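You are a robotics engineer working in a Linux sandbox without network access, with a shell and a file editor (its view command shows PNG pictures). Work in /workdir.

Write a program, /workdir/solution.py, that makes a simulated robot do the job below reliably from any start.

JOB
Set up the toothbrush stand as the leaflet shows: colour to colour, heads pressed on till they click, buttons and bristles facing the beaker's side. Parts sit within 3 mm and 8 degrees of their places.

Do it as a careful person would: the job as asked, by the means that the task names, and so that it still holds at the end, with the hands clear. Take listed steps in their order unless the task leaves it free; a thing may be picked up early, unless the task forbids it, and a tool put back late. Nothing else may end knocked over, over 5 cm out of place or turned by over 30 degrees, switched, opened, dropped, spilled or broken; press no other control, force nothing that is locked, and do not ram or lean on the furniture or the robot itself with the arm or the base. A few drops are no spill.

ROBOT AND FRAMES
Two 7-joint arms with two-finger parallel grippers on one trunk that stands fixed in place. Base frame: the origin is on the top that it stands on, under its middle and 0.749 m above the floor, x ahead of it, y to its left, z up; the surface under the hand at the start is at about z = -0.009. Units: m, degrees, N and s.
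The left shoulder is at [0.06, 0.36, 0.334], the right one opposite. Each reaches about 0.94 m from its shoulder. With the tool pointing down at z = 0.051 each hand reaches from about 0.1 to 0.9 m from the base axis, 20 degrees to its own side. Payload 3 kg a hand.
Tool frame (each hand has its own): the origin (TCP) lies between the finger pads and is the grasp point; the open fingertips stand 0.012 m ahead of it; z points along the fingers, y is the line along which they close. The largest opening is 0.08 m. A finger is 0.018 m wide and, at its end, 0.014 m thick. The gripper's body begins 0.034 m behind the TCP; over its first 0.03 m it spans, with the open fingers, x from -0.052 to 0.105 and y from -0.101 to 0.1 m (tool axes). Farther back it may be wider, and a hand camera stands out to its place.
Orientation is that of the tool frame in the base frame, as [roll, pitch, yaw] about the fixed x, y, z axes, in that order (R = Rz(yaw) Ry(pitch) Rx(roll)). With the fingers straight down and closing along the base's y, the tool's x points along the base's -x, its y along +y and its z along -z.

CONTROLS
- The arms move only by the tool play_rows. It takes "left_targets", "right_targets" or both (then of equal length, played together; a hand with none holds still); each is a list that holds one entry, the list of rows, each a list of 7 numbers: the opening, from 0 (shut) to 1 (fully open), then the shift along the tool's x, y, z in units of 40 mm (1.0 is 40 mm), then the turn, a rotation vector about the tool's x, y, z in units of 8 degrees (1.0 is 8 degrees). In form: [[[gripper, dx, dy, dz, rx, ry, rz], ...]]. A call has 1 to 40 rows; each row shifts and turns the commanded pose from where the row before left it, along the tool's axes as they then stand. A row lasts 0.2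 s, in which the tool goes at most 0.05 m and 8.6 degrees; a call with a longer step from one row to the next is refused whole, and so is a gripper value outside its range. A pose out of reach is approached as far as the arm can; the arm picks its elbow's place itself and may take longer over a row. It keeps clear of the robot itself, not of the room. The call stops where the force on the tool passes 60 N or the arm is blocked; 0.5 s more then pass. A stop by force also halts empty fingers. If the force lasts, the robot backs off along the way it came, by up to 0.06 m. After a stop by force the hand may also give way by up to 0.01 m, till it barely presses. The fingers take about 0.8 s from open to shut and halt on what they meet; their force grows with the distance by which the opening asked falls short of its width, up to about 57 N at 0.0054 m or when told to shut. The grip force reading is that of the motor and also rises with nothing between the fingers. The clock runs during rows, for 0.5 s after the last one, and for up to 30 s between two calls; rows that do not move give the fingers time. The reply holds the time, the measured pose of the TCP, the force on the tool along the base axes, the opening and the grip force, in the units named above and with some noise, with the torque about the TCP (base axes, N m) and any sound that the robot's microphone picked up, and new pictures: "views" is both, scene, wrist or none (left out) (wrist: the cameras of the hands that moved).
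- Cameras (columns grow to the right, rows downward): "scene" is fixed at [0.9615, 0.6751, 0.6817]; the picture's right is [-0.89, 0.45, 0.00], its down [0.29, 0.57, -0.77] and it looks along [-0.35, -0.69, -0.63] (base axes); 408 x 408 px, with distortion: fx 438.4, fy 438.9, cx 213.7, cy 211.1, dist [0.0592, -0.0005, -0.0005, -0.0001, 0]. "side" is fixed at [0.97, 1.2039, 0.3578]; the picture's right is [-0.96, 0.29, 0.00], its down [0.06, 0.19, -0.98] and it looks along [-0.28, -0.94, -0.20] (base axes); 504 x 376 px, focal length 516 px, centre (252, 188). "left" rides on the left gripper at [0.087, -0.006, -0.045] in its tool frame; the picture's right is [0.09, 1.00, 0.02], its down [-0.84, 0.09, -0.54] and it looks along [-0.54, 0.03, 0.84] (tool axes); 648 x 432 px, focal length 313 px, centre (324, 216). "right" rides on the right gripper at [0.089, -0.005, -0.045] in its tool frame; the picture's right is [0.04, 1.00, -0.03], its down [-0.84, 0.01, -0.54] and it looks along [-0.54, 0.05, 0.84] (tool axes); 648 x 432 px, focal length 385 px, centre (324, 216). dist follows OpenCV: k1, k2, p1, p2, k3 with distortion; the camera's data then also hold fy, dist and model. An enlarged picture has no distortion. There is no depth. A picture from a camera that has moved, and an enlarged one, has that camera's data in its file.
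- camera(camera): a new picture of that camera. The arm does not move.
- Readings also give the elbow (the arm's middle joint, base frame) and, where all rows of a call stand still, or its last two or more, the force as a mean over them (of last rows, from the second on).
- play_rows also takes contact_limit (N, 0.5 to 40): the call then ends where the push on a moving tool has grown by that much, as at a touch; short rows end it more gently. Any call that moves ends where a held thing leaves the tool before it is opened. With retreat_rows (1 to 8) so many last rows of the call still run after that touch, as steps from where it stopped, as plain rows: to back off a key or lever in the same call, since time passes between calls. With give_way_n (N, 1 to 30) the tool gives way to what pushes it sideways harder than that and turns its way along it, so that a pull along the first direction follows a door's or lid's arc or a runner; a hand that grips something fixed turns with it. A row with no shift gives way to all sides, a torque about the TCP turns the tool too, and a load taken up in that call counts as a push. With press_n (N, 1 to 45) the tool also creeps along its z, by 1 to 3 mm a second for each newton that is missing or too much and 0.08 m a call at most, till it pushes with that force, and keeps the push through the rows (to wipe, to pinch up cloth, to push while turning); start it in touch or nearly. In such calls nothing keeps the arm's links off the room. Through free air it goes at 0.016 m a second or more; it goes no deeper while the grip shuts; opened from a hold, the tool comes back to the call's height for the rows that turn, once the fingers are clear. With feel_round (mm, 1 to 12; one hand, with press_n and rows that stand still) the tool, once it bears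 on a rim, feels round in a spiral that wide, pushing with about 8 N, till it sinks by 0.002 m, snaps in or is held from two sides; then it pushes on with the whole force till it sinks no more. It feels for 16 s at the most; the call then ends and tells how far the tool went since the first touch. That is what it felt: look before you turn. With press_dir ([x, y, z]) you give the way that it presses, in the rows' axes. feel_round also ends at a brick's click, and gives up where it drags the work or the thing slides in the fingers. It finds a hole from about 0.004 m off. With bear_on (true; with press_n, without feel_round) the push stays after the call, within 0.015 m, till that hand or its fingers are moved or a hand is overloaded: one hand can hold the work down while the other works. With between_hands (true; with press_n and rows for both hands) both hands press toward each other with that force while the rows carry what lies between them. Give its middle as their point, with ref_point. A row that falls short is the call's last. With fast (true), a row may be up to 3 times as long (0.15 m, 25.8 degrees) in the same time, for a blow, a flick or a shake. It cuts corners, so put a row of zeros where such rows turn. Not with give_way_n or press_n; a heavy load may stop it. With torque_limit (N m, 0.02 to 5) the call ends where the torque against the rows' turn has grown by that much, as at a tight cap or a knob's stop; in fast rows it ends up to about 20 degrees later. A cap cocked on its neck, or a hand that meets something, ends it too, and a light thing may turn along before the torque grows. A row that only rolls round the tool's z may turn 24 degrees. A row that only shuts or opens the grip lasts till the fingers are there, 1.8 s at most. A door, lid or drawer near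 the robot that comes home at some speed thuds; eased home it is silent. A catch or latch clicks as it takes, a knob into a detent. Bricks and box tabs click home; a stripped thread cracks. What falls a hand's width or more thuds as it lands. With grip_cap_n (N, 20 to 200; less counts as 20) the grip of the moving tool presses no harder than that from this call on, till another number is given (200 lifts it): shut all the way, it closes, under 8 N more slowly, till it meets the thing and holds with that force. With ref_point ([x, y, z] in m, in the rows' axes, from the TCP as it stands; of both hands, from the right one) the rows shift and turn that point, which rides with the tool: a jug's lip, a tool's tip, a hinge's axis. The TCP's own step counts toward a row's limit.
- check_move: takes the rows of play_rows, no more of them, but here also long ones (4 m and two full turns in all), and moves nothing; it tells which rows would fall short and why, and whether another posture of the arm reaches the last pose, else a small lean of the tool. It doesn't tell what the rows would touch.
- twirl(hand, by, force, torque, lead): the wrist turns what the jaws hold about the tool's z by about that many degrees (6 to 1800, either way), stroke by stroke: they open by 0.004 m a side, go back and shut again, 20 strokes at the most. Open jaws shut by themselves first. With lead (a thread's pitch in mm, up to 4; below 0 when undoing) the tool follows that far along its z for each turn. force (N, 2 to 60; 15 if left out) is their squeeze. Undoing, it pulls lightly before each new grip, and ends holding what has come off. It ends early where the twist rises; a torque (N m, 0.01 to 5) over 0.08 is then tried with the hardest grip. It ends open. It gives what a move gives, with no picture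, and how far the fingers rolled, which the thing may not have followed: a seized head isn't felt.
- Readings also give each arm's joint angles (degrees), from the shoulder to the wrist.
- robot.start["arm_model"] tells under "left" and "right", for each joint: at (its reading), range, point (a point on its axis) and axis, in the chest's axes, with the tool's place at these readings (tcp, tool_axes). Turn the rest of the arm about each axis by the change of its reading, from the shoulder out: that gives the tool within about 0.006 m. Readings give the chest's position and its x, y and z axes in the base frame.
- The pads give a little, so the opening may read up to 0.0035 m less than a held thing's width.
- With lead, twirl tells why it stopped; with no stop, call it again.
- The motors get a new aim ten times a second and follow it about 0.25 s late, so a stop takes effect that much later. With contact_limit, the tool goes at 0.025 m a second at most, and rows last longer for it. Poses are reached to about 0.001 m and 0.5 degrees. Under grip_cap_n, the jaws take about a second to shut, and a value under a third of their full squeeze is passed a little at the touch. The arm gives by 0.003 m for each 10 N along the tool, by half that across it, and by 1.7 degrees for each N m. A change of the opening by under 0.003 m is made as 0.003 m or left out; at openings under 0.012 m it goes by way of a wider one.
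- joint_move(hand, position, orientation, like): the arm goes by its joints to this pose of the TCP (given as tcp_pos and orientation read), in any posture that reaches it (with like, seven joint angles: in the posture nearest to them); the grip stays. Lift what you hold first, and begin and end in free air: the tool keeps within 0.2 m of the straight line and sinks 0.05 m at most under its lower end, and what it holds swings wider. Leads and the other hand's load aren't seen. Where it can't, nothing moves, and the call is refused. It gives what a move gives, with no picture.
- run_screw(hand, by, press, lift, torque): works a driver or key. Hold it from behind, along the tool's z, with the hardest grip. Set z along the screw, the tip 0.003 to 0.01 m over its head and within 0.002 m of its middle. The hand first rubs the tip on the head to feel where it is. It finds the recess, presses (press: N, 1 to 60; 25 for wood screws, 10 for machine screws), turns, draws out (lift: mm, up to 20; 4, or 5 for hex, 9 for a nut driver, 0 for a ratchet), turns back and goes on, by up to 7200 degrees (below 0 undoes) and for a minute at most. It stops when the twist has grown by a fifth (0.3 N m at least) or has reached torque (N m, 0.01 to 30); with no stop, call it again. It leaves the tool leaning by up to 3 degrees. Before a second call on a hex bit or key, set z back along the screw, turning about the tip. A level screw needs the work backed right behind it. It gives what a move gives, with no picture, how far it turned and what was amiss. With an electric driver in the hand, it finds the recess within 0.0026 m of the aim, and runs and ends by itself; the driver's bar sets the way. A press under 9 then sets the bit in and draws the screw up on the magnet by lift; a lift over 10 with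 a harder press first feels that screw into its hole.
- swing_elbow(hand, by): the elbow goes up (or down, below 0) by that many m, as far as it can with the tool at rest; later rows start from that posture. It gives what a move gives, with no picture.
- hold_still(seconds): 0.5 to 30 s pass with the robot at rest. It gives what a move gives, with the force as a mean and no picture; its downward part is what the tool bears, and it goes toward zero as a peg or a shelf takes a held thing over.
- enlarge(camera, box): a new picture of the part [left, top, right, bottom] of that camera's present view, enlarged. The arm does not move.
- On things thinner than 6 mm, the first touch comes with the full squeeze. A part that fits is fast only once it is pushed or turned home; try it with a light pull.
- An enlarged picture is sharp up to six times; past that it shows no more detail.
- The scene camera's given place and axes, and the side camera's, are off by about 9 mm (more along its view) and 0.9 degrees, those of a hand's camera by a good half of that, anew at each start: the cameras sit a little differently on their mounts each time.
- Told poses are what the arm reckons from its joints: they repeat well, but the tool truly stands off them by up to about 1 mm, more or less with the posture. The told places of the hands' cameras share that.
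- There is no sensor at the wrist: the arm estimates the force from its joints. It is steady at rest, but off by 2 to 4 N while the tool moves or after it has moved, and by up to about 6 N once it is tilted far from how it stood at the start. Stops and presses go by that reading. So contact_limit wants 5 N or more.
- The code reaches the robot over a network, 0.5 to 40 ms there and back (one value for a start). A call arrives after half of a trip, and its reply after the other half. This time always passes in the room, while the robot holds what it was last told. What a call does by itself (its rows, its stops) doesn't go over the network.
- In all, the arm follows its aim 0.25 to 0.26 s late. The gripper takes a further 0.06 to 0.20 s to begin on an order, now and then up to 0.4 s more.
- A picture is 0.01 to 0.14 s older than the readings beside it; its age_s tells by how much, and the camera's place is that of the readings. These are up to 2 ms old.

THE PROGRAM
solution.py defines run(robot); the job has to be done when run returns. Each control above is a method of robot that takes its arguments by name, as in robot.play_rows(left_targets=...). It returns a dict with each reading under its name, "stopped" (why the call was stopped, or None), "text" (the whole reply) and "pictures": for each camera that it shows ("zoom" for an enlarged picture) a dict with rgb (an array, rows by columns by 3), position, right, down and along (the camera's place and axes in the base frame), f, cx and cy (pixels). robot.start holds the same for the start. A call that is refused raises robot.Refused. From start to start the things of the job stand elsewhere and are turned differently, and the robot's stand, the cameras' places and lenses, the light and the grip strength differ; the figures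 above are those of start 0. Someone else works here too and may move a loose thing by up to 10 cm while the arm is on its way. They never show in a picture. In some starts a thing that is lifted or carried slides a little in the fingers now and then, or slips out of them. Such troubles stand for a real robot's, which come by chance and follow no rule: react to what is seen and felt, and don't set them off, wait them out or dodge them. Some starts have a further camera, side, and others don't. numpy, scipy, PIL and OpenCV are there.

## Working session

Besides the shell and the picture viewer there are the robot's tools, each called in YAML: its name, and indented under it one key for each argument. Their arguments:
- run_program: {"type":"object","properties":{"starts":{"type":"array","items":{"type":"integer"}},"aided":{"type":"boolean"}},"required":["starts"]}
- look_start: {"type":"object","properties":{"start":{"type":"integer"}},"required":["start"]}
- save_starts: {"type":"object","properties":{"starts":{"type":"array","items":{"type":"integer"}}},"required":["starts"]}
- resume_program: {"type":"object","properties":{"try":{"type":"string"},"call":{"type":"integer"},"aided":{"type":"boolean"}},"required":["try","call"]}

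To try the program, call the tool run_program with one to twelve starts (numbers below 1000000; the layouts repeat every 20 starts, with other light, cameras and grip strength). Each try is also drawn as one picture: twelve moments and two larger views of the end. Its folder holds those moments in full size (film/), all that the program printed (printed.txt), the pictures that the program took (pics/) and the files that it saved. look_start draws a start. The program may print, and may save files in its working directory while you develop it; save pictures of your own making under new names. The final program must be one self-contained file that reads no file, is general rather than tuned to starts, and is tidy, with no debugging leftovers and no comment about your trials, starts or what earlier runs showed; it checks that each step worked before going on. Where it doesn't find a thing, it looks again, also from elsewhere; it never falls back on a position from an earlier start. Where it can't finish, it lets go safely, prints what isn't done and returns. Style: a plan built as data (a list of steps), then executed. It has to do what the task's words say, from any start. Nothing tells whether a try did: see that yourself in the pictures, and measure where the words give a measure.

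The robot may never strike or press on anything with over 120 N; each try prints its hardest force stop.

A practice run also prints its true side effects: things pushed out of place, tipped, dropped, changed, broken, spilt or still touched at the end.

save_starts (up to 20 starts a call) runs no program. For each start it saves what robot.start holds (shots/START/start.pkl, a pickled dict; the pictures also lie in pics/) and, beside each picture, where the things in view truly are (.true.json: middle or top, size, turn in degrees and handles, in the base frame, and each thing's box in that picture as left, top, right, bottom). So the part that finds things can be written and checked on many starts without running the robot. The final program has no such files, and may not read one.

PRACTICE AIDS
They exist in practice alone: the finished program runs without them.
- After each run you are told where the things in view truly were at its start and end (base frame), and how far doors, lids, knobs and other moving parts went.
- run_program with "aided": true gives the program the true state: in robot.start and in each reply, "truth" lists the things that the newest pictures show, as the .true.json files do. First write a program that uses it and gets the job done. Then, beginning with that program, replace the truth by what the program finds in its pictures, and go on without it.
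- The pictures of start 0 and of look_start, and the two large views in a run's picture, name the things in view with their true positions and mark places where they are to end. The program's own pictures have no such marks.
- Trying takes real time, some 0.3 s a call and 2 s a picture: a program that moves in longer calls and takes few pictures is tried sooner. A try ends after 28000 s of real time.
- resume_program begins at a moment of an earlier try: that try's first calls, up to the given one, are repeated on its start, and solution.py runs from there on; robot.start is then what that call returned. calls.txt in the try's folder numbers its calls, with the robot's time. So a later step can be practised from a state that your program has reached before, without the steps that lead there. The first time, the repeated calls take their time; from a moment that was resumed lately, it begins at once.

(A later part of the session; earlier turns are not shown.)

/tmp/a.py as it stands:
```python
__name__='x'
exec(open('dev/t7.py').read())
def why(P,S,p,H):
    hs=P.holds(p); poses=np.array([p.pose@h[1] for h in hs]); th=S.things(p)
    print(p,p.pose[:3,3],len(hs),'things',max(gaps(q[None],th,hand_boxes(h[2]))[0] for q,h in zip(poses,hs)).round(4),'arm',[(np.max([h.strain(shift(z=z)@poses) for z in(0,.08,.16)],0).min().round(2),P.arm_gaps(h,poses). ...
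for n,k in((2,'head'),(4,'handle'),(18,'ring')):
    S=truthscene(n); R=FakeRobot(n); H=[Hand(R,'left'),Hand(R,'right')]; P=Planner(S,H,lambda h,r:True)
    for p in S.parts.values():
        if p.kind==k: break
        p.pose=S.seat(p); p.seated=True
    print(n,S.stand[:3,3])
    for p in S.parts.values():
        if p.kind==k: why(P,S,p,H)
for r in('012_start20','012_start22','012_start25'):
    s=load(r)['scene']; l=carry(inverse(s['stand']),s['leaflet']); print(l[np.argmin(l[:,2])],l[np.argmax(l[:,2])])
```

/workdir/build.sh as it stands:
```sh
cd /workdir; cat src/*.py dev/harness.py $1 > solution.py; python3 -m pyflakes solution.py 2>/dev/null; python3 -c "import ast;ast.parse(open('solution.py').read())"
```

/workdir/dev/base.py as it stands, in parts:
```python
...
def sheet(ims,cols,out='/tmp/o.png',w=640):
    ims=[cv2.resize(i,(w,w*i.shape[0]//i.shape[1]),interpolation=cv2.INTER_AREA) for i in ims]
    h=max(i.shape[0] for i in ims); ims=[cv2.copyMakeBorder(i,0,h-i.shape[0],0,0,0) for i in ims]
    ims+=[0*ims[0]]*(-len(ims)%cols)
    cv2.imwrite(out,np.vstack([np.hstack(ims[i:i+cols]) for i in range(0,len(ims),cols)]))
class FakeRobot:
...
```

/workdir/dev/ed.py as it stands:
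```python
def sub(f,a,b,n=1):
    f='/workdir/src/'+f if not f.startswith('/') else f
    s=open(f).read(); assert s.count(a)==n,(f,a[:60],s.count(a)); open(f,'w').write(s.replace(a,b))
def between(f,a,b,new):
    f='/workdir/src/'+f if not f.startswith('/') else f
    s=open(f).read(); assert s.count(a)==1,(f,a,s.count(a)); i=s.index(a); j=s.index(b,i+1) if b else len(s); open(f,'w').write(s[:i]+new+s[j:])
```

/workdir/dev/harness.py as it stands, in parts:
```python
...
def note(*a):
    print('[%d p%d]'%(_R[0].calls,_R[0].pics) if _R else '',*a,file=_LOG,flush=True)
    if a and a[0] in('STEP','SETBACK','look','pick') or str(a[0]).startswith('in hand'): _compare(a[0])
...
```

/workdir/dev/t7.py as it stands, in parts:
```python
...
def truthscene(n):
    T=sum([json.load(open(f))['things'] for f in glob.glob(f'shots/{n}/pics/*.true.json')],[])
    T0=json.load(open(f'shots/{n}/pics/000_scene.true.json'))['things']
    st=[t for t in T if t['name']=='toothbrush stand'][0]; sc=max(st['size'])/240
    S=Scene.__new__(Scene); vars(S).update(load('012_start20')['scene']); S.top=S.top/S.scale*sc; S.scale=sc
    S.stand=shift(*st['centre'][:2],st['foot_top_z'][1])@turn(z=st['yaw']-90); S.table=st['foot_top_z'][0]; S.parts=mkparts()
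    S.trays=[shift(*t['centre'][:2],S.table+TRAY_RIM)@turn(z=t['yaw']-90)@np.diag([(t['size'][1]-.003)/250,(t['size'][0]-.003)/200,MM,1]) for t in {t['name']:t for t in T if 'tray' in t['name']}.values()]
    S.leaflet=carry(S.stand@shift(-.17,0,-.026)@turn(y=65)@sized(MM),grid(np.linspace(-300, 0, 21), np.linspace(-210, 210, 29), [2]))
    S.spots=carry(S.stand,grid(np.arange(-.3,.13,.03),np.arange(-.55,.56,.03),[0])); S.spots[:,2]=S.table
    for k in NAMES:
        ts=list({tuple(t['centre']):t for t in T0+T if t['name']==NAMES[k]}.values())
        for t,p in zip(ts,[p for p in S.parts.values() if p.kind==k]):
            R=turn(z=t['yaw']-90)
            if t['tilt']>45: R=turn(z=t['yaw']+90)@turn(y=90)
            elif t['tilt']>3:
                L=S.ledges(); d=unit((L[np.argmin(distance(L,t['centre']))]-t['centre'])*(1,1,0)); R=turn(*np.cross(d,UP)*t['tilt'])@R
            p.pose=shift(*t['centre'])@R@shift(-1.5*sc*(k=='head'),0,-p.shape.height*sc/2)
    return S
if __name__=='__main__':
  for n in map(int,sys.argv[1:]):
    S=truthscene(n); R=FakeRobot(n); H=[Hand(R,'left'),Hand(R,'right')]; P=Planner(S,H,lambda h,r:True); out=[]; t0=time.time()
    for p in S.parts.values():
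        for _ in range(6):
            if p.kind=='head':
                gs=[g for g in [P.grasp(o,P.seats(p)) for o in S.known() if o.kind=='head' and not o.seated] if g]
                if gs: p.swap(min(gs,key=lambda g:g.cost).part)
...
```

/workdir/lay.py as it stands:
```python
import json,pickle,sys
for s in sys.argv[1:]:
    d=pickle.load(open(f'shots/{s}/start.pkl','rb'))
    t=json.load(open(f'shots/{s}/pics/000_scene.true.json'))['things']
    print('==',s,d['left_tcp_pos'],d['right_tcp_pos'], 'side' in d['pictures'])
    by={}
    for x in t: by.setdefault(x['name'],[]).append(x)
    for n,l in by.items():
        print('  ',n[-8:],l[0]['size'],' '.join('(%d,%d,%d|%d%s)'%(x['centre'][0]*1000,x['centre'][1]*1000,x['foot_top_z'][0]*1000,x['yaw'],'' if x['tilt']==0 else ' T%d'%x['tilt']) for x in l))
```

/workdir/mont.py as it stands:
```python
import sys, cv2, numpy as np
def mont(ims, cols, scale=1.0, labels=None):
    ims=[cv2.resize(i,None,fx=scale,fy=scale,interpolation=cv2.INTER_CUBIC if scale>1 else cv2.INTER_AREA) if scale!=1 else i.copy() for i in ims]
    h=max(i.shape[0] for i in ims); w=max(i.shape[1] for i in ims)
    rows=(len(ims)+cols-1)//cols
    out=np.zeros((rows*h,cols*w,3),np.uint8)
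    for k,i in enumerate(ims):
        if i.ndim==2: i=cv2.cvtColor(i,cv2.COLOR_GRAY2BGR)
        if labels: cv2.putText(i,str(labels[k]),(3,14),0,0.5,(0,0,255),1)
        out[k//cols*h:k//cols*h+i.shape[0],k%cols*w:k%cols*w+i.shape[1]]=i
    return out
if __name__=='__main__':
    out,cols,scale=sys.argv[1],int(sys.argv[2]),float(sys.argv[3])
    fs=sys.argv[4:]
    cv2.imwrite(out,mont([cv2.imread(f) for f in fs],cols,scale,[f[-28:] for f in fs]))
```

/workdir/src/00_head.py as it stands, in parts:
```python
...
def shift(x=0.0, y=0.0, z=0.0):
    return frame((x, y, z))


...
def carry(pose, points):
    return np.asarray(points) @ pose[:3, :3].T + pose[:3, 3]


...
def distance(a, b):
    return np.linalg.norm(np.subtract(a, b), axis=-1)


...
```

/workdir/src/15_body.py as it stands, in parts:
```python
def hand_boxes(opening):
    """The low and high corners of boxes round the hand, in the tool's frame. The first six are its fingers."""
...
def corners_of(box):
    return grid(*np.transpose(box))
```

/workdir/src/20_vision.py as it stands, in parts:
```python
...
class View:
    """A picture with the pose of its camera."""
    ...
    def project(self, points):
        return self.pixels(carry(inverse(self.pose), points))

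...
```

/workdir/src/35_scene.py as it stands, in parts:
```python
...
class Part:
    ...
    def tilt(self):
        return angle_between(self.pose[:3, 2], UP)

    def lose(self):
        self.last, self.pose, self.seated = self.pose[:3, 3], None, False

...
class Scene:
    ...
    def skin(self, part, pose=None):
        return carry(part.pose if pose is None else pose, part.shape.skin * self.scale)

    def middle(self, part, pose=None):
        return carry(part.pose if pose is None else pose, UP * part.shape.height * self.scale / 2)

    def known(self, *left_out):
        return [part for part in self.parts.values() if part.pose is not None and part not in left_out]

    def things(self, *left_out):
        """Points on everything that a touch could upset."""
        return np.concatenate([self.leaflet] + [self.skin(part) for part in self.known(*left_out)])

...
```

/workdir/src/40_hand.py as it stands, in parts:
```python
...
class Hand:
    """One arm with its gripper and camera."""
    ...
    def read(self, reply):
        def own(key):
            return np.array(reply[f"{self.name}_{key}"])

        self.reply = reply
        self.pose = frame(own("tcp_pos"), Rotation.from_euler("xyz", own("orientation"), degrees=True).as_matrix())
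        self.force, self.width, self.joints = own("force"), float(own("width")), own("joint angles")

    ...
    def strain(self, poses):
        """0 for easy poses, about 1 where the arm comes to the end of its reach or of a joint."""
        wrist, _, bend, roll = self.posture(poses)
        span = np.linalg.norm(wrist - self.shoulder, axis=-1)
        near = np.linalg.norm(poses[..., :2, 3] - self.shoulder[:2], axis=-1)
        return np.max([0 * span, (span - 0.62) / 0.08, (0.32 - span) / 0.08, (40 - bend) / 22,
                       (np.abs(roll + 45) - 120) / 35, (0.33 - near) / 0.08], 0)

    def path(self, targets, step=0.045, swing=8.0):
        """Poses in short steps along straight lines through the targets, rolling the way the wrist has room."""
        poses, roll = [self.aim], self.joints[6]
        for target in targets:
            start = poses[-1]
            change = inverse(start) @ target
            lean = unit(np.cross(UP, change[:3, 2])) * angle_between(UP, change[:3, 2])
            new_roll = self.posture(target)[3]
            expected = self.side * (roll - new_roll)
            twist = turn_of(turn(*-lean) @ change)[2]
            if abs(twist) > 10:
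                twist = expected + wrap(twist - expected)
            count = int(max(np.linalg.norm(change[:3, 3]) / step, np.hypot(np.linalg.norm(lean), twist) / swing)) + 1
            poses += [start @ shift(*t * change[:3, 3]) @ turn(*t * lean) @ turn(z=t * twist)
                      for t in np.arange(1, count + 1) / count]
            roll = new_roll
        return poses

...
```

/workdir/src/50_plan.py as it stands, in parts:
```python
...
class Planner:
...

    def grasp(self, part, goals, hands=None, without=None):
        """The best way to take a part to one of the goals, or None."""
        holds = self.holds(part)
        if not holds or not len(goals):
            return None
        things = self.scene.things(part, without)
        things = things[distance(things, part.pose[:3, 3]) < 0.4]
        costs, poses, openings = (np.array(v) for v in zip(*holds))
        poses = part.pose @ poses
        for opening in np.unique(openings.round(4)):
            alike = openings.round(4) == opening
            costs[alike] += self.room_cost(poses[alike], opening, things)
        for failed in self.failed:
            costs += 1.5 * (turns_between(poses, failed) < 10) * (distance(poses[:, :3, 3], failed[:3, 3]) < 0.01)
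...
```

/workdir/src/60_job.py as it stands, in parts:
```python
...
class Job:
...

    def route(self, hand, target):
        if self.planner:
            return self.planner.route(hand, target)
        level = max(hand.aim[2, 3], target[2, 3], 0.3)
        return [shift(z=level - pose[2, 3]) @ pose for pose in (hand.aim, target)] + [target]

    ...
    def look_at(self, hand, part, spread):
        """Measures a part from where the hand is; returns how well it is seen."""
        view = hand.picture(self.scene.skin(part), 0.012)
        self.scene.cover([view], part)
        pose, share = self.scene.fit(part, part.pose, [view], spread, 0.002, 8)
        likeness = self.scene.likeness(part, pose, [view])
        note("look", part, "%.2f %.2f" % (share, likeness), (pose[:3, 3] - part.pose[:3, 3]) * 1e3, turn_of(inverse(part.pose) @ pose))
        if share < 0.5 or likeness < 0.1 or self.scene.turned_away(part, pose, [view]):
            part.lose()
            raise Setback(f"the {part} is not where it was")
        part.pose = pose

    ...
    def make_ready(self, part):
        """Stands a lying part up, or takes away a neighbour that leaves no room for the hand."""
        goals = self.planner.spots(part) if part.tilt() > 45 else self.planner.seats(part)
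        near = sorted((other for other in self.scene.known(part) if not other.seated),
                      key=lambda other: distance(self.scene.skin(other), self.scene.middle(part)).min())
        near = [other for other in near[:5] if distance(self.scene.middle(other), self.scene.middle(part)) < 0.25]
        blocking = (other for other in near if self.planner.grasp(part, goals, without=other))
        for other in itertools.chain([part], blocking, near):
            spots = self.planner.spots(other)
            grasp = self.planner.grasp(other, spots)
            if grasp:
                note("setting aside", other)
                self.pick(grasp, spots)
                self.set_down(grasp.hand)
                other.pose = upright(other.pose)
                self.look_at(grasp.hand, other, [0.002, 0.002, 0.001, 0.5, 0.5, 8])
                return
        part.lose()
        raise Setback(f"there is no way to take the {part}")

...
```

```bash
cd /workdir && cut -d' ' -f3- runs/013_start20/log.txt
```

```text
0.012 0.22 xxxxxxxxxxxx b -4 s328  xxxxxxxxxxxx b 27 s233  ............ b 23 s247  
0.012 0.26 xxx......... b -8 s366  xxxxxxxxxxxx b 23 s270  ............ b 28 s284  
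0.012 0.30 ............ b-13 s404  ............ b 19 s307  ............ b 32 s322  
0.012 0.34 ............ b-17 s443  xxx......... b 15 s346  ............ b 36 s360  
0.012 0.38 ............ b  2 s313  ............ b 11 s384  ............ b 40 s399  
0.012 0.44 ............ b  9 s370  ............ b  5 s442  ............ b 46 s458  
0.05 0.22 xxxxxxxxxxxx b-10 s317  xxxxxxxxxxxx b 18 s220  ............ b 32 s235  
left hand would fall short: row 7, 8, 9 (row 7: the arm would meet the robot's body; short by 0.017 m and 0.0 degrees; another posture of the arm reaches the last pose)
left hand would fall short: row 4, 5, 6 (row 4: the arm would meet the robot's body; short by 0.017 m and 0.0 degrees; another posture of the arm reaches the last pose)
left hand would fall short: row 6, 7, 8, 9 (row 6: the arm would meet the robot's body; short by 0.004 m and 0.0 degrees; no clear posture reaches the last pose from here; it does with the tool turned by [0.0, 15.0, 0.0] degrees about the base axes)
left hand would fall short: row 3, 4, 5, 6 (row 3: the arm would meet the robot's body; short by 0.004 m and 0.0 degrees; no clear posture reaches the last pose from here; it does with the tool turned by [-14.0, 0.0, -6.0] degrees about the base axes)
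0.05 0.26 xxxxxxxxxxxx b-14 s356  xxxxxxxxxxxx b 15 s259  ............ b 35 s274  
0.05 0.30 ............ b  1 s225  xxxxxxxxxxxx b 12 s298  ............ b 38 s313  
0.05 0.34 ............ b  5 s263  ............ b  9 s337  ............ b 41 s352  
0.05 0.38 ............ b  8 s301  ............ b  6 s376  ............ b 45 s392  
0.05 0.44 ............ b 14 s360  ............ b  0 s436  ............ b 50 s451  
0.12 0.22 xxxxxxxxxxxx b 23 s132  xxxxxxxxxxxx b  0 s212  ............ b 49 s227  
0.12 0.26 xxxxxxxxxxxx b 20 s172  xxxxxxxxxxxx b  0 s252  ............ b 49 s267  
0.12 0.30 ............ b 19 s212  xxxxxxxxxxxx b  0 s292  ............ b 50 s307  
0.12 0.34 ............ b 20 s251  xxx......... b -2 s332  ............ b 52 s347  
0.12 0.38 ............ b 21 s291  ............ b -4 s372  ............ b 55 s387  
0.12 0.44 ............ b 25 s351  ............ b -8 s432  ............ b 59 s447  
0.25 0.22 ...xx.xx.xxx b 65 s180  xxxxxxxxxxxx b 61 s 84  ............ b 79 s267  
0.25 0.26 ............ b 57 s211  xxxxxxxxxxxx b 41 s114  ............ b 76 s302  
0.25 0.30 ............ b 52 s245  xxxxxxxxxxxx b 26 s148  ............ b 75 s338  
0.25 0.34 ............ b 48 s280  ............ b 18 s185  ............ b 74 s375  
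0.25 0.38 ............ b 47 s316  ............ b 14 s222  ............ b 75 s412  
0.25 0.44 ............ b 46 s372  ............ b 11 s280  ............ b 76 s469  
0.36 0 0 48.0 [ 0.   0.1 -0.1] [ 0.1 -0.  -0. ] [ -3.  -25.8  -6.8 158.   -3.9  47.8  -6.5] None
0.36 0 -90 48.0 [ 0.3  0.7 -0.3] [-0.   0.1  0. ] [ 12.6 -27.6 -23.1 157.6 -14.   48.9 -88.8] None
0.36 0 -170 48.0 [ 0.5 -0.3  0.2] [-0.1  0.2 -0.1] [  27.   -31.7  -38.1  157.1  -24.5   51.2 -160.7] None
0.36 0 80 48.0 [-0.3 -0.7 -0.1] [0.1 0.  0.1] [-17.6 -25.9   8.5 157.9   5.1  47.7  66.5] None
0.3 0 0 51.0 [-0.6 -0.2 -0.1] [-0.1 -0.   0.1] [ -3.8 -39.   -8.3 167.2  -6.8  51.7  -6.2] None
0.3 0 -90 51.0 [ 0.1  0.6 -0.1] [-0.1 -0.1 -0.2] [ 14.1 -42.7 -28.3 166.4 -23.   54.8 -83.6] None
0.3 0 -170 51.0 [0.1 0.1 0. ] [0.1 0.  0.1] [  28.6  -49.7  -43.2  165.1  -36.7   61.2 -153.1] None
0.3 0 80 51.0 [-0.1 -0.5 -0.2] [-0.2 -0.   0.1] [-19.3 -39.    9.  167.1   7.   51.9  63.3] None
0.36 -20 0 69.0 [-0.3  0.1 -0.2] [-0.2  0.1  0.1] [ -7.2 -13.4  -0.9 143.8  -3.3  69.5  -6.4] None
0.36 -20 -90 69.0 [-0.2  0.3 -0.2] [-0.   0.3 -0. ] [  1.6 -13.6  -9.4 143.8  -5.3  69.6 -94.5] None
0.36 -20 -170 69.0 [0.3 0.4 0.1] [ 0.2 -0.1 -0.2] [   9.6  -14.   -17.3  143.7   -7.    69.9 -172.7] None
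0.36 -20 80 69.0 [-0.3 -0.3 -0. ] [-0.1 -0.2  0. ] [-14.  -13.5   5.8 143.9  -1.9  69.3  72.4] None
0.36 -35 0 85.0 [-0.4 -0.3 -0.4] [-0.2  0.2  0.2] [ -8.7  -3.2   1.6 133.4  -4.1  84.8  -5.7] None
0.36 -35 -90 85.0 [ 0.   0.  -0.3] [-0.2  0.   0.2] [ -6.4  -3.5  -0.8 133.6  -4.2  84.5 -95.7] None
0.36 -35 -170 85.0 [-0.2 -0.  -0.5] [0.3 0.2 0. ] [  -4.2   -3.5   -2.8  133.6   -4.5   84.6 -175.3] None
0.36 -35 80 85.0 [-0.4 -0.2 -0.5] [-0.  -0.2  0.2] [ -9.4  -3.3   2.2 133.4  -4.2  84.7  74.2] None
0.34 -45 0 94.0 [ 0.3  0.3 -0.8] [ 0.1 -0.2 -0.1] [ -8.3   0.2   1.2 130.9  -4.9  93.4  -5.2] None
0.34 -45 -90 94.0 [ 0.1  0.3 -0.4] [0.  0.1 0.1] [ -8.1   0.4   1.2 130.8  -5.   93.6 -95.3] None
0.34 -45 -170 94.0 [ 0.4 -0.1 -0.4] [ 0.1  0.1 -0.1] [  -8.1    0.3    1.2  130.9   -5.    93.4 -175.1] None
0.34 -45 80 94.0 [ 0.1 -0.3 -0.1] [-0.  -0.1  0. ] [ -7.    0.4   0.1 130.8  -5.   93.6  74.8] None
```

```bash
cd /workdir && cat > /tmp/e.py <<'EOF'
exec(open('/workdir/dev/ed.py').read())
between('40_hand.py','        near = np.linalg.norm(poses','    def path(','''        near = distance(poses[..., :2, 3] - 0.207 * poses[..., :2, 2], self.shoulder[:2])
        return np.max([0 * span, (span - 0.62) / 0.08, (0.3 - span) / 0.09, (20 - bend) / 45,
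                       (np.abs(roll + 45) - 120) / 35, (0.35 - near) / 0.075], 0)

''')
sub('/workdir/dev/t7.py',"    return S\n","    for p in S.parts.values():\n        if p.pose is None: p.pose=shift(.6,.55,S.table)\n    return S\n")
EOF
python3 /tmp/e.py; (OMP_NUM_THREADS=1 python3 dev/t7.py 0 1 2 3 4 5 6 7 8 9 > /tmp/p1.txt 2>&1 & OMP_NUM_THREADS=1 python3 dev/t7.py 10 11 12 13 14 15 16 17 18 19 > /tmp/p2.txt 2>&1; wait); cat /tmp/p1.txt /tmp/p2.txt | cut -c1-250; sh build.sh
```

```text
0 1 5s 
1 1 5s 
2 1 5s 
3 1 9s [aside handle 3.3 for handle] | [aside beaker 0.2 for handle] | [aside beaker 0.0 for handle] | [aside beaker 0.0 for handle] | [aside beaker 0.0 for handle] | [aside beaker 0.0 for handle] | [aside tube 0.3 for head]
4 1 5s 
5 1 5s riL 5.5 l35 o24
6 2 6s 
7 1 4s riL 4.9 l35 o27
8 1 47s [aside head 2.7 for ring] | [aside head 1.2 for ring] | [aside ring 1.3 for ring] | [aside tube 0.0 for ring] | [aside ring 0.4 for ring] | [aside ring 0.4 for ring] | [aside head 0.0 for ring] | [aside head 0.0 for ring] | [aside head 0.0 fo
9 1 5s 
10 1 5s 
11 1 6s 
12 1 8s [aside head 0.4 for ring] | [aside tube 4.5 for ring] | riL 4.0 l12 o27
13 1 5s 
14 1 5s 
15 1 5s riL 3.6 l24 o29
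16 1 5s 
17 1 6s [aside tube 0.4 for ring]
18 1 39s [aside head 3.1 for ring] | [aside head 1.3 for ring] | [aside ring 0.2 for ring] | [aside ring 1.0 for ring] | [aside ring 0.0 for ring] | [aside ring 0.0 for ring] | [aside tube 0.0 for ring] | [aside tube 0.0 for ring] | [aside tube 0.0 f
19 1 5s 
```

```bash
cd /workdir && sed -i "s/((2,'head'),(4,'handle'),(18,'ring'))/((3,'handle'),(8,'ring'),(18,'ring'))/" /tmp/a.py && python3 /tmp/a.py 2>&1 | sed 's/np.float64//g' | head -15; python3 lay.py 3 8 18 | cut -c1-170; python3 mont.py /tmp/o.png 3 1.4 shots/3/pics/000_scene.png shots/8/pics/000_scene.png shots/18/pics/000_scene.png
```

```text
3 [ 0.52 -0.12  0.02]
handle (teal) [ 0.56 -0.45 -0.01] 48 things 0.0181 arm [((3.21), (0.096)), ((0.0), (0.044))] True
handle (orange) [ 0.53 -0.35 -0.01] 48 things 0.0155 arm [((2.01), (0.11)), ((0.0), (0.045))] True
handle (purple) [ 0.5  -0.46 -0.01] 48 things 0.0147 arm [((2.93), (0.041)), ((0.0), (-0.009))] False
handle (yellow) [ 0.47 -0.35 -0.01] 48 things 0.0147 arm [((1.58), (0.073)), ((0.0), (0.007))] True
8 [0.49 0.09 0.02]
ring (teal) [ 0.5   0.49 -0.01] 528 things 0.0091 arm [((0.0), (0.072)), ((2.18), (0.074))] True
ring (orange) [ 0.43  0.36 -0.  ] 528 things -0.0072 arm [((0.0), (0.061)), ((0.53), (0.075))] False
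ring (purple) [ 0.4   0.26 -0.  ] 528 things -0.0008 arm [((0.0), (0.058)), ((0.0), (0.056))] False
ring (yellow) [ 0.37  0.48 -0.01] 528 things 0.04 arm [((0.0), (0.063)), ((1.46), (0.024))] True
18 [0.52 0.04 0.02]
ring (teal) [ 0.35  0.27 -0.01] 528 things 0.0182 arm [((0.0), (0.019)), ((0.0), (0.014))] False
ring (orange) [ 0.54  0.22 -0.01] 528 things 0.0256 arm [((0.0), (0.09)), ((0.11), (0.073))] True
ring (purple) [ 0.45  0.46 -0.01] 528 things 0.029 arm [((0.0), (0.087)), ((1.54), (0.033))] True
ring (yellow) [ 0.41  0.27 -0.01] 528 things -0.0105 arm [((0.0), (0.057)), ((0.0), (0.049))] False
== 3 [0.6005, 0.0965, 0.25] [0.5107, -0.3449, 0.2474] True
   sh stand [0.243, 0.138, 0.028] (517,-116,-9|120)
   h handle [0.028, 0.024, 0.149] (564,-448,-5|144) (531,-353,-5|150) (496,-461,-5|143) (475,-347,-5|44)
   ker ring [0.021, 0.021, 0.009] (450,299,-9|51) (417,246,-5|40) (578,304,-9|-89) (648,175,-5|-43)
   g beaker [0.057, 0.057, 0.076] (643,-359,-5|-151)
   othpaste [0.044, 0.03, 0.126] (568,96,-5|27)
   ush head [0.015, 0.018, 0.071] (516,97,-5|80) (496,118,-5|136) (495,170,-5|76) (507,225,-5|67)
   dle tray [0.2, 0.255, 0.011] (557,-419,-9|96)
== 8 [0.5452, 0.3782, 0.2813] [0.626, -0.1208, 0.3163] True
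   sh stand [0.226, 0.128, 0.026] (493,91,-6|65)
   h handle [0.026, 0.023, 0.138] (495,-184,-3|110) (516,-250,-3|99) (423,-179,-3|-93) (484,-309,-3|-104)
   ker ring [0.019, 0.019, 0.008] (497,493,-6|-116) (428,357,-2|-159) (397,255,-2|-67) (373,482,-6|176)
   g beaker [0.053, 0.053, 0.071] (597,-125,-3|131)
   othpaste [0.041, 0.028, 0.117] (550,510,-6|-31)
   ush head [0.014, 0.017, 0.066] (466,263,-2|80) (464,303,-2|133) (472,358,-2|83) (448,380,-2|116)
   ead tray [0.199, 0.252, 0.017] (463,338,-6|95)
== 18 [0.5958, 0.2931, 0.3052] [0.6019, -0.2518, 0.2491] True
   sh stand [0.236, 0.134, 0.028] (521,44,-10|62)
   h handle [0.028, 0.024, 0.145] (513,-224,-6|101) (470,-315,-6|-26) (438,-239,-6|-99) (526,-300,-6|-159)
   ker ring [0.02, 0.02, 0.009] (350,267,-5|-133) (542,222,-5|-41) (447,457,-10|101) (405,272,-5|-167)
   g beaker [0.055, 0.055, 0.074] (613,-261,-6|171)
   othpaste [0.043, 0.03, 0.122] (580,454,-10|-26)
   ush head [0.015, 0.018, 0.069] (459,215,-5|73) (457,258,-5|117) (448,328,-5|68) (455,382,-5|98)
   dle tray [0.198, 0.252, 0.011] (529,-264,-10|94)
```

View /tmp/o.png

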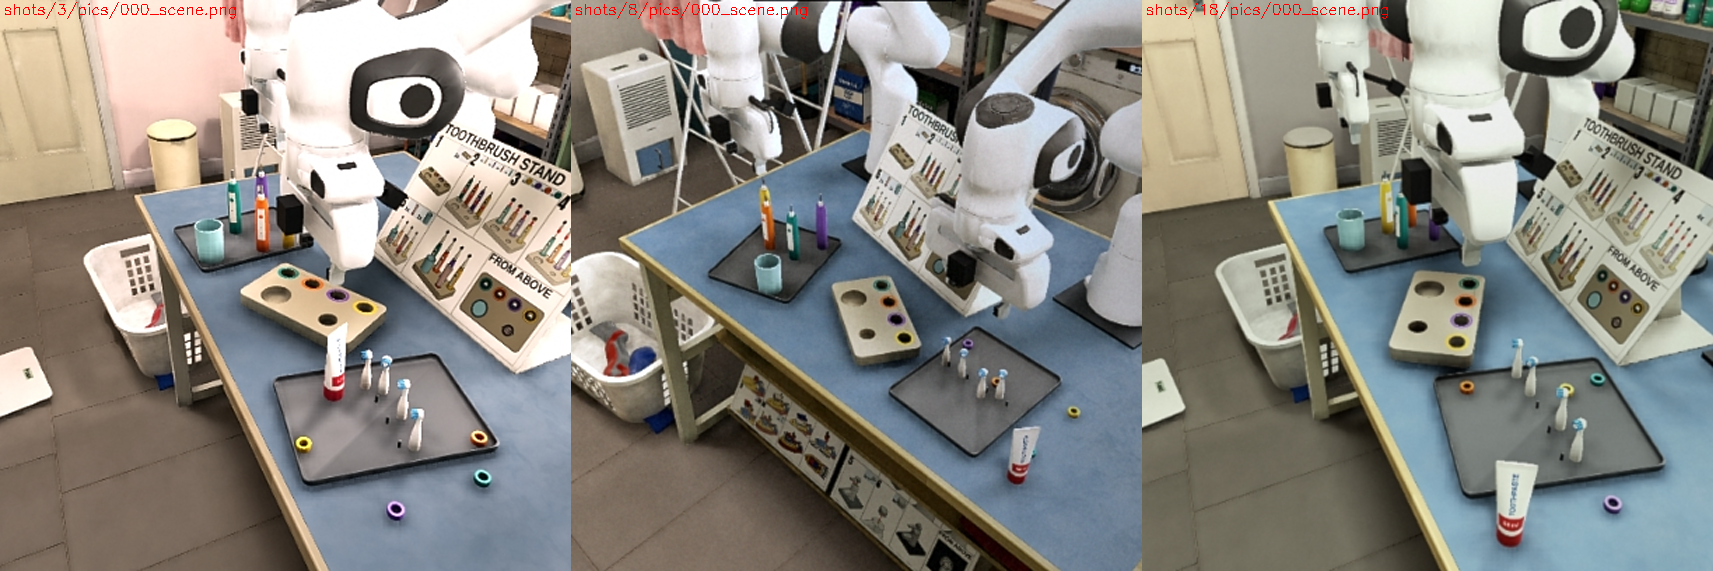

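```bash
cd /workdir && cat > /tmp/b.py <<'EOF'
exec(open('dev/base.py').read())
ims=[]
for n,cam,h in((18,'scene','left'),(18,'side','left'),(8,'side','left'),(3,'side','left')):
    R=FakeRobot(n); H=Hand(R,h); V=View(R.start['pictures'][cam]); k=5
    im=cv2.resize(V.rgb[:,:,::-1].copy(),None,fx=k,fy=k,interpolation=cv2.INTER_CUBIC)
    for b in hand_boxes(.08):
        c=corners_of(b); px=(V.project(carry(H.pose,c))+.5)*k
        for i in range(8):
            for j in(1,2,4):
                if i&j: cv2.line(im,px[i].astype(int).tolist(),px[i-j].astype(int).tolist(),(0,200,0),1)
    c=(V.project(carry(H.pose,(0,0,-.08)))*k).astype(int); im=cv2.copyMakeBorder(im,500,500,500,500,0)
    ims.append(im[c[1]+100:c[1]+900,c[0]+100:c[0]+900])
sheet(ims,4,w=450)
EOF
python3 /tmp/b.py
```

```text
(no output)
```

View /tmp/o.png

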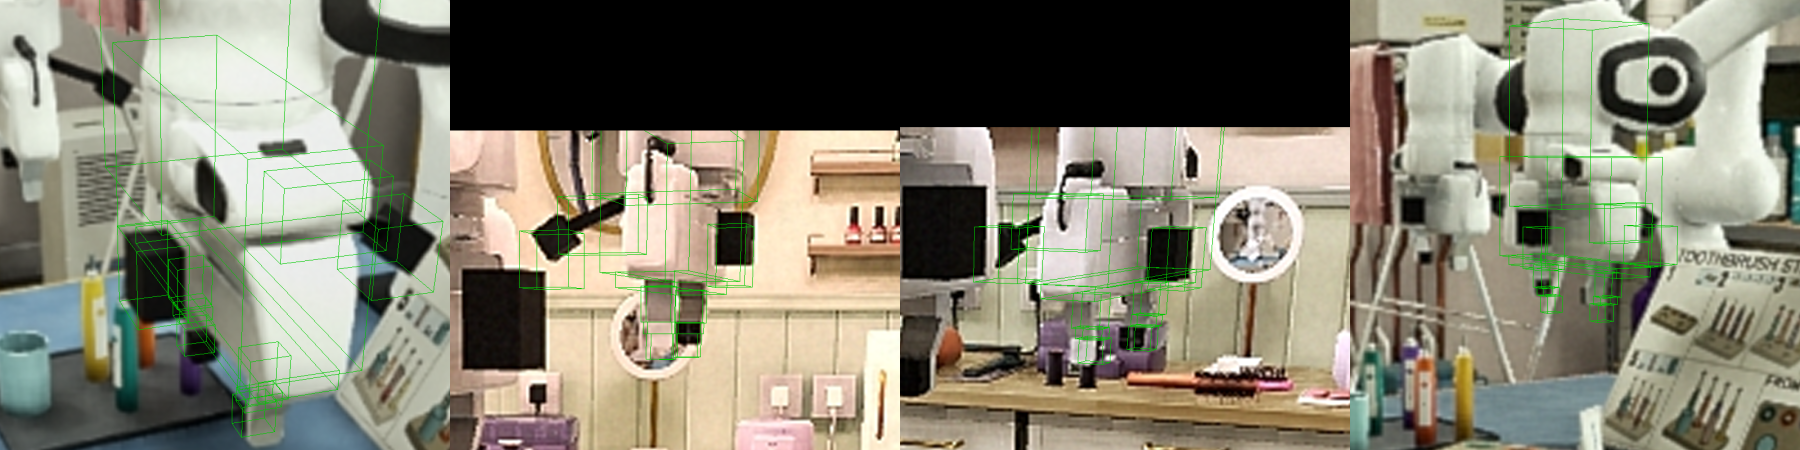

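```bash
cd /workdir && cat > /tmp/e.py <<'EOF'
exec(open('/workdir/dev/ed.py').read())
sub('50_plan.py',"hands=None, without=None):","hands=None, without=()):")
sub('50_plan.py',"self.scene.things(part, without)","self.scene.things(part, *without)")
sub('50_plan.py','''    def route(self''','''    def blockers(self, part, goals):
        """The fewest loose parts that have to go before a part can be taken."""
        blockers = [other for other in self.scene.known(part) if not other.seated]
        blockers.sort(key=lambda other: distance(self.scene.skin(other)[:, :2], self.scene.middle(part)[:2]).min())
        del blockers[6:]
        if not self.grasp(part, goals, without=blockers):
            return []
        for other in blockers[::-1]:
            if self.grasp(part, goals, without=[one for one in blockers if one is not other]):
                blockers.remove(other)
        return blockers

    def route(self''')
between('60_job.py','        goals = self.planner.spots(part) if part.tilt() > 45','            if grasp:\n                note("setting aside"','''        candidates = [part]
        for other in candidates:
            spots = self.planner.spots(other)
            grasp = self.planner.grasp(other, spots)
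''')
sub('60_job.py','''                return
        part.lose()
''','''                return
            candidates += [one for one in self.planner.blockers(other, spots) if one not in candidates]
        part.lose()
''')
EOF
python3 /tmp/e.py; sh build.sh; cat > sm.sh <<'EOF'
# summary of runs: sh sm.sh 014
for d in runs/$1_start*; do echo "== $d"; grep -h "SETBACK\|TRUTH\|JUDGE\|END\|Error\|resync\|detour\|unwind\|aside\|stopped\|lost\|thud" $d/log.txt | sed 's/toothbrush //;s/marker //;s/brush //;s/  */ /g' | cut -c1-${3:-150} | awk -v n=${2:-14} 'NR<=n||/JUDGE|END/'; done
EOF
```

```text
(no output)
```

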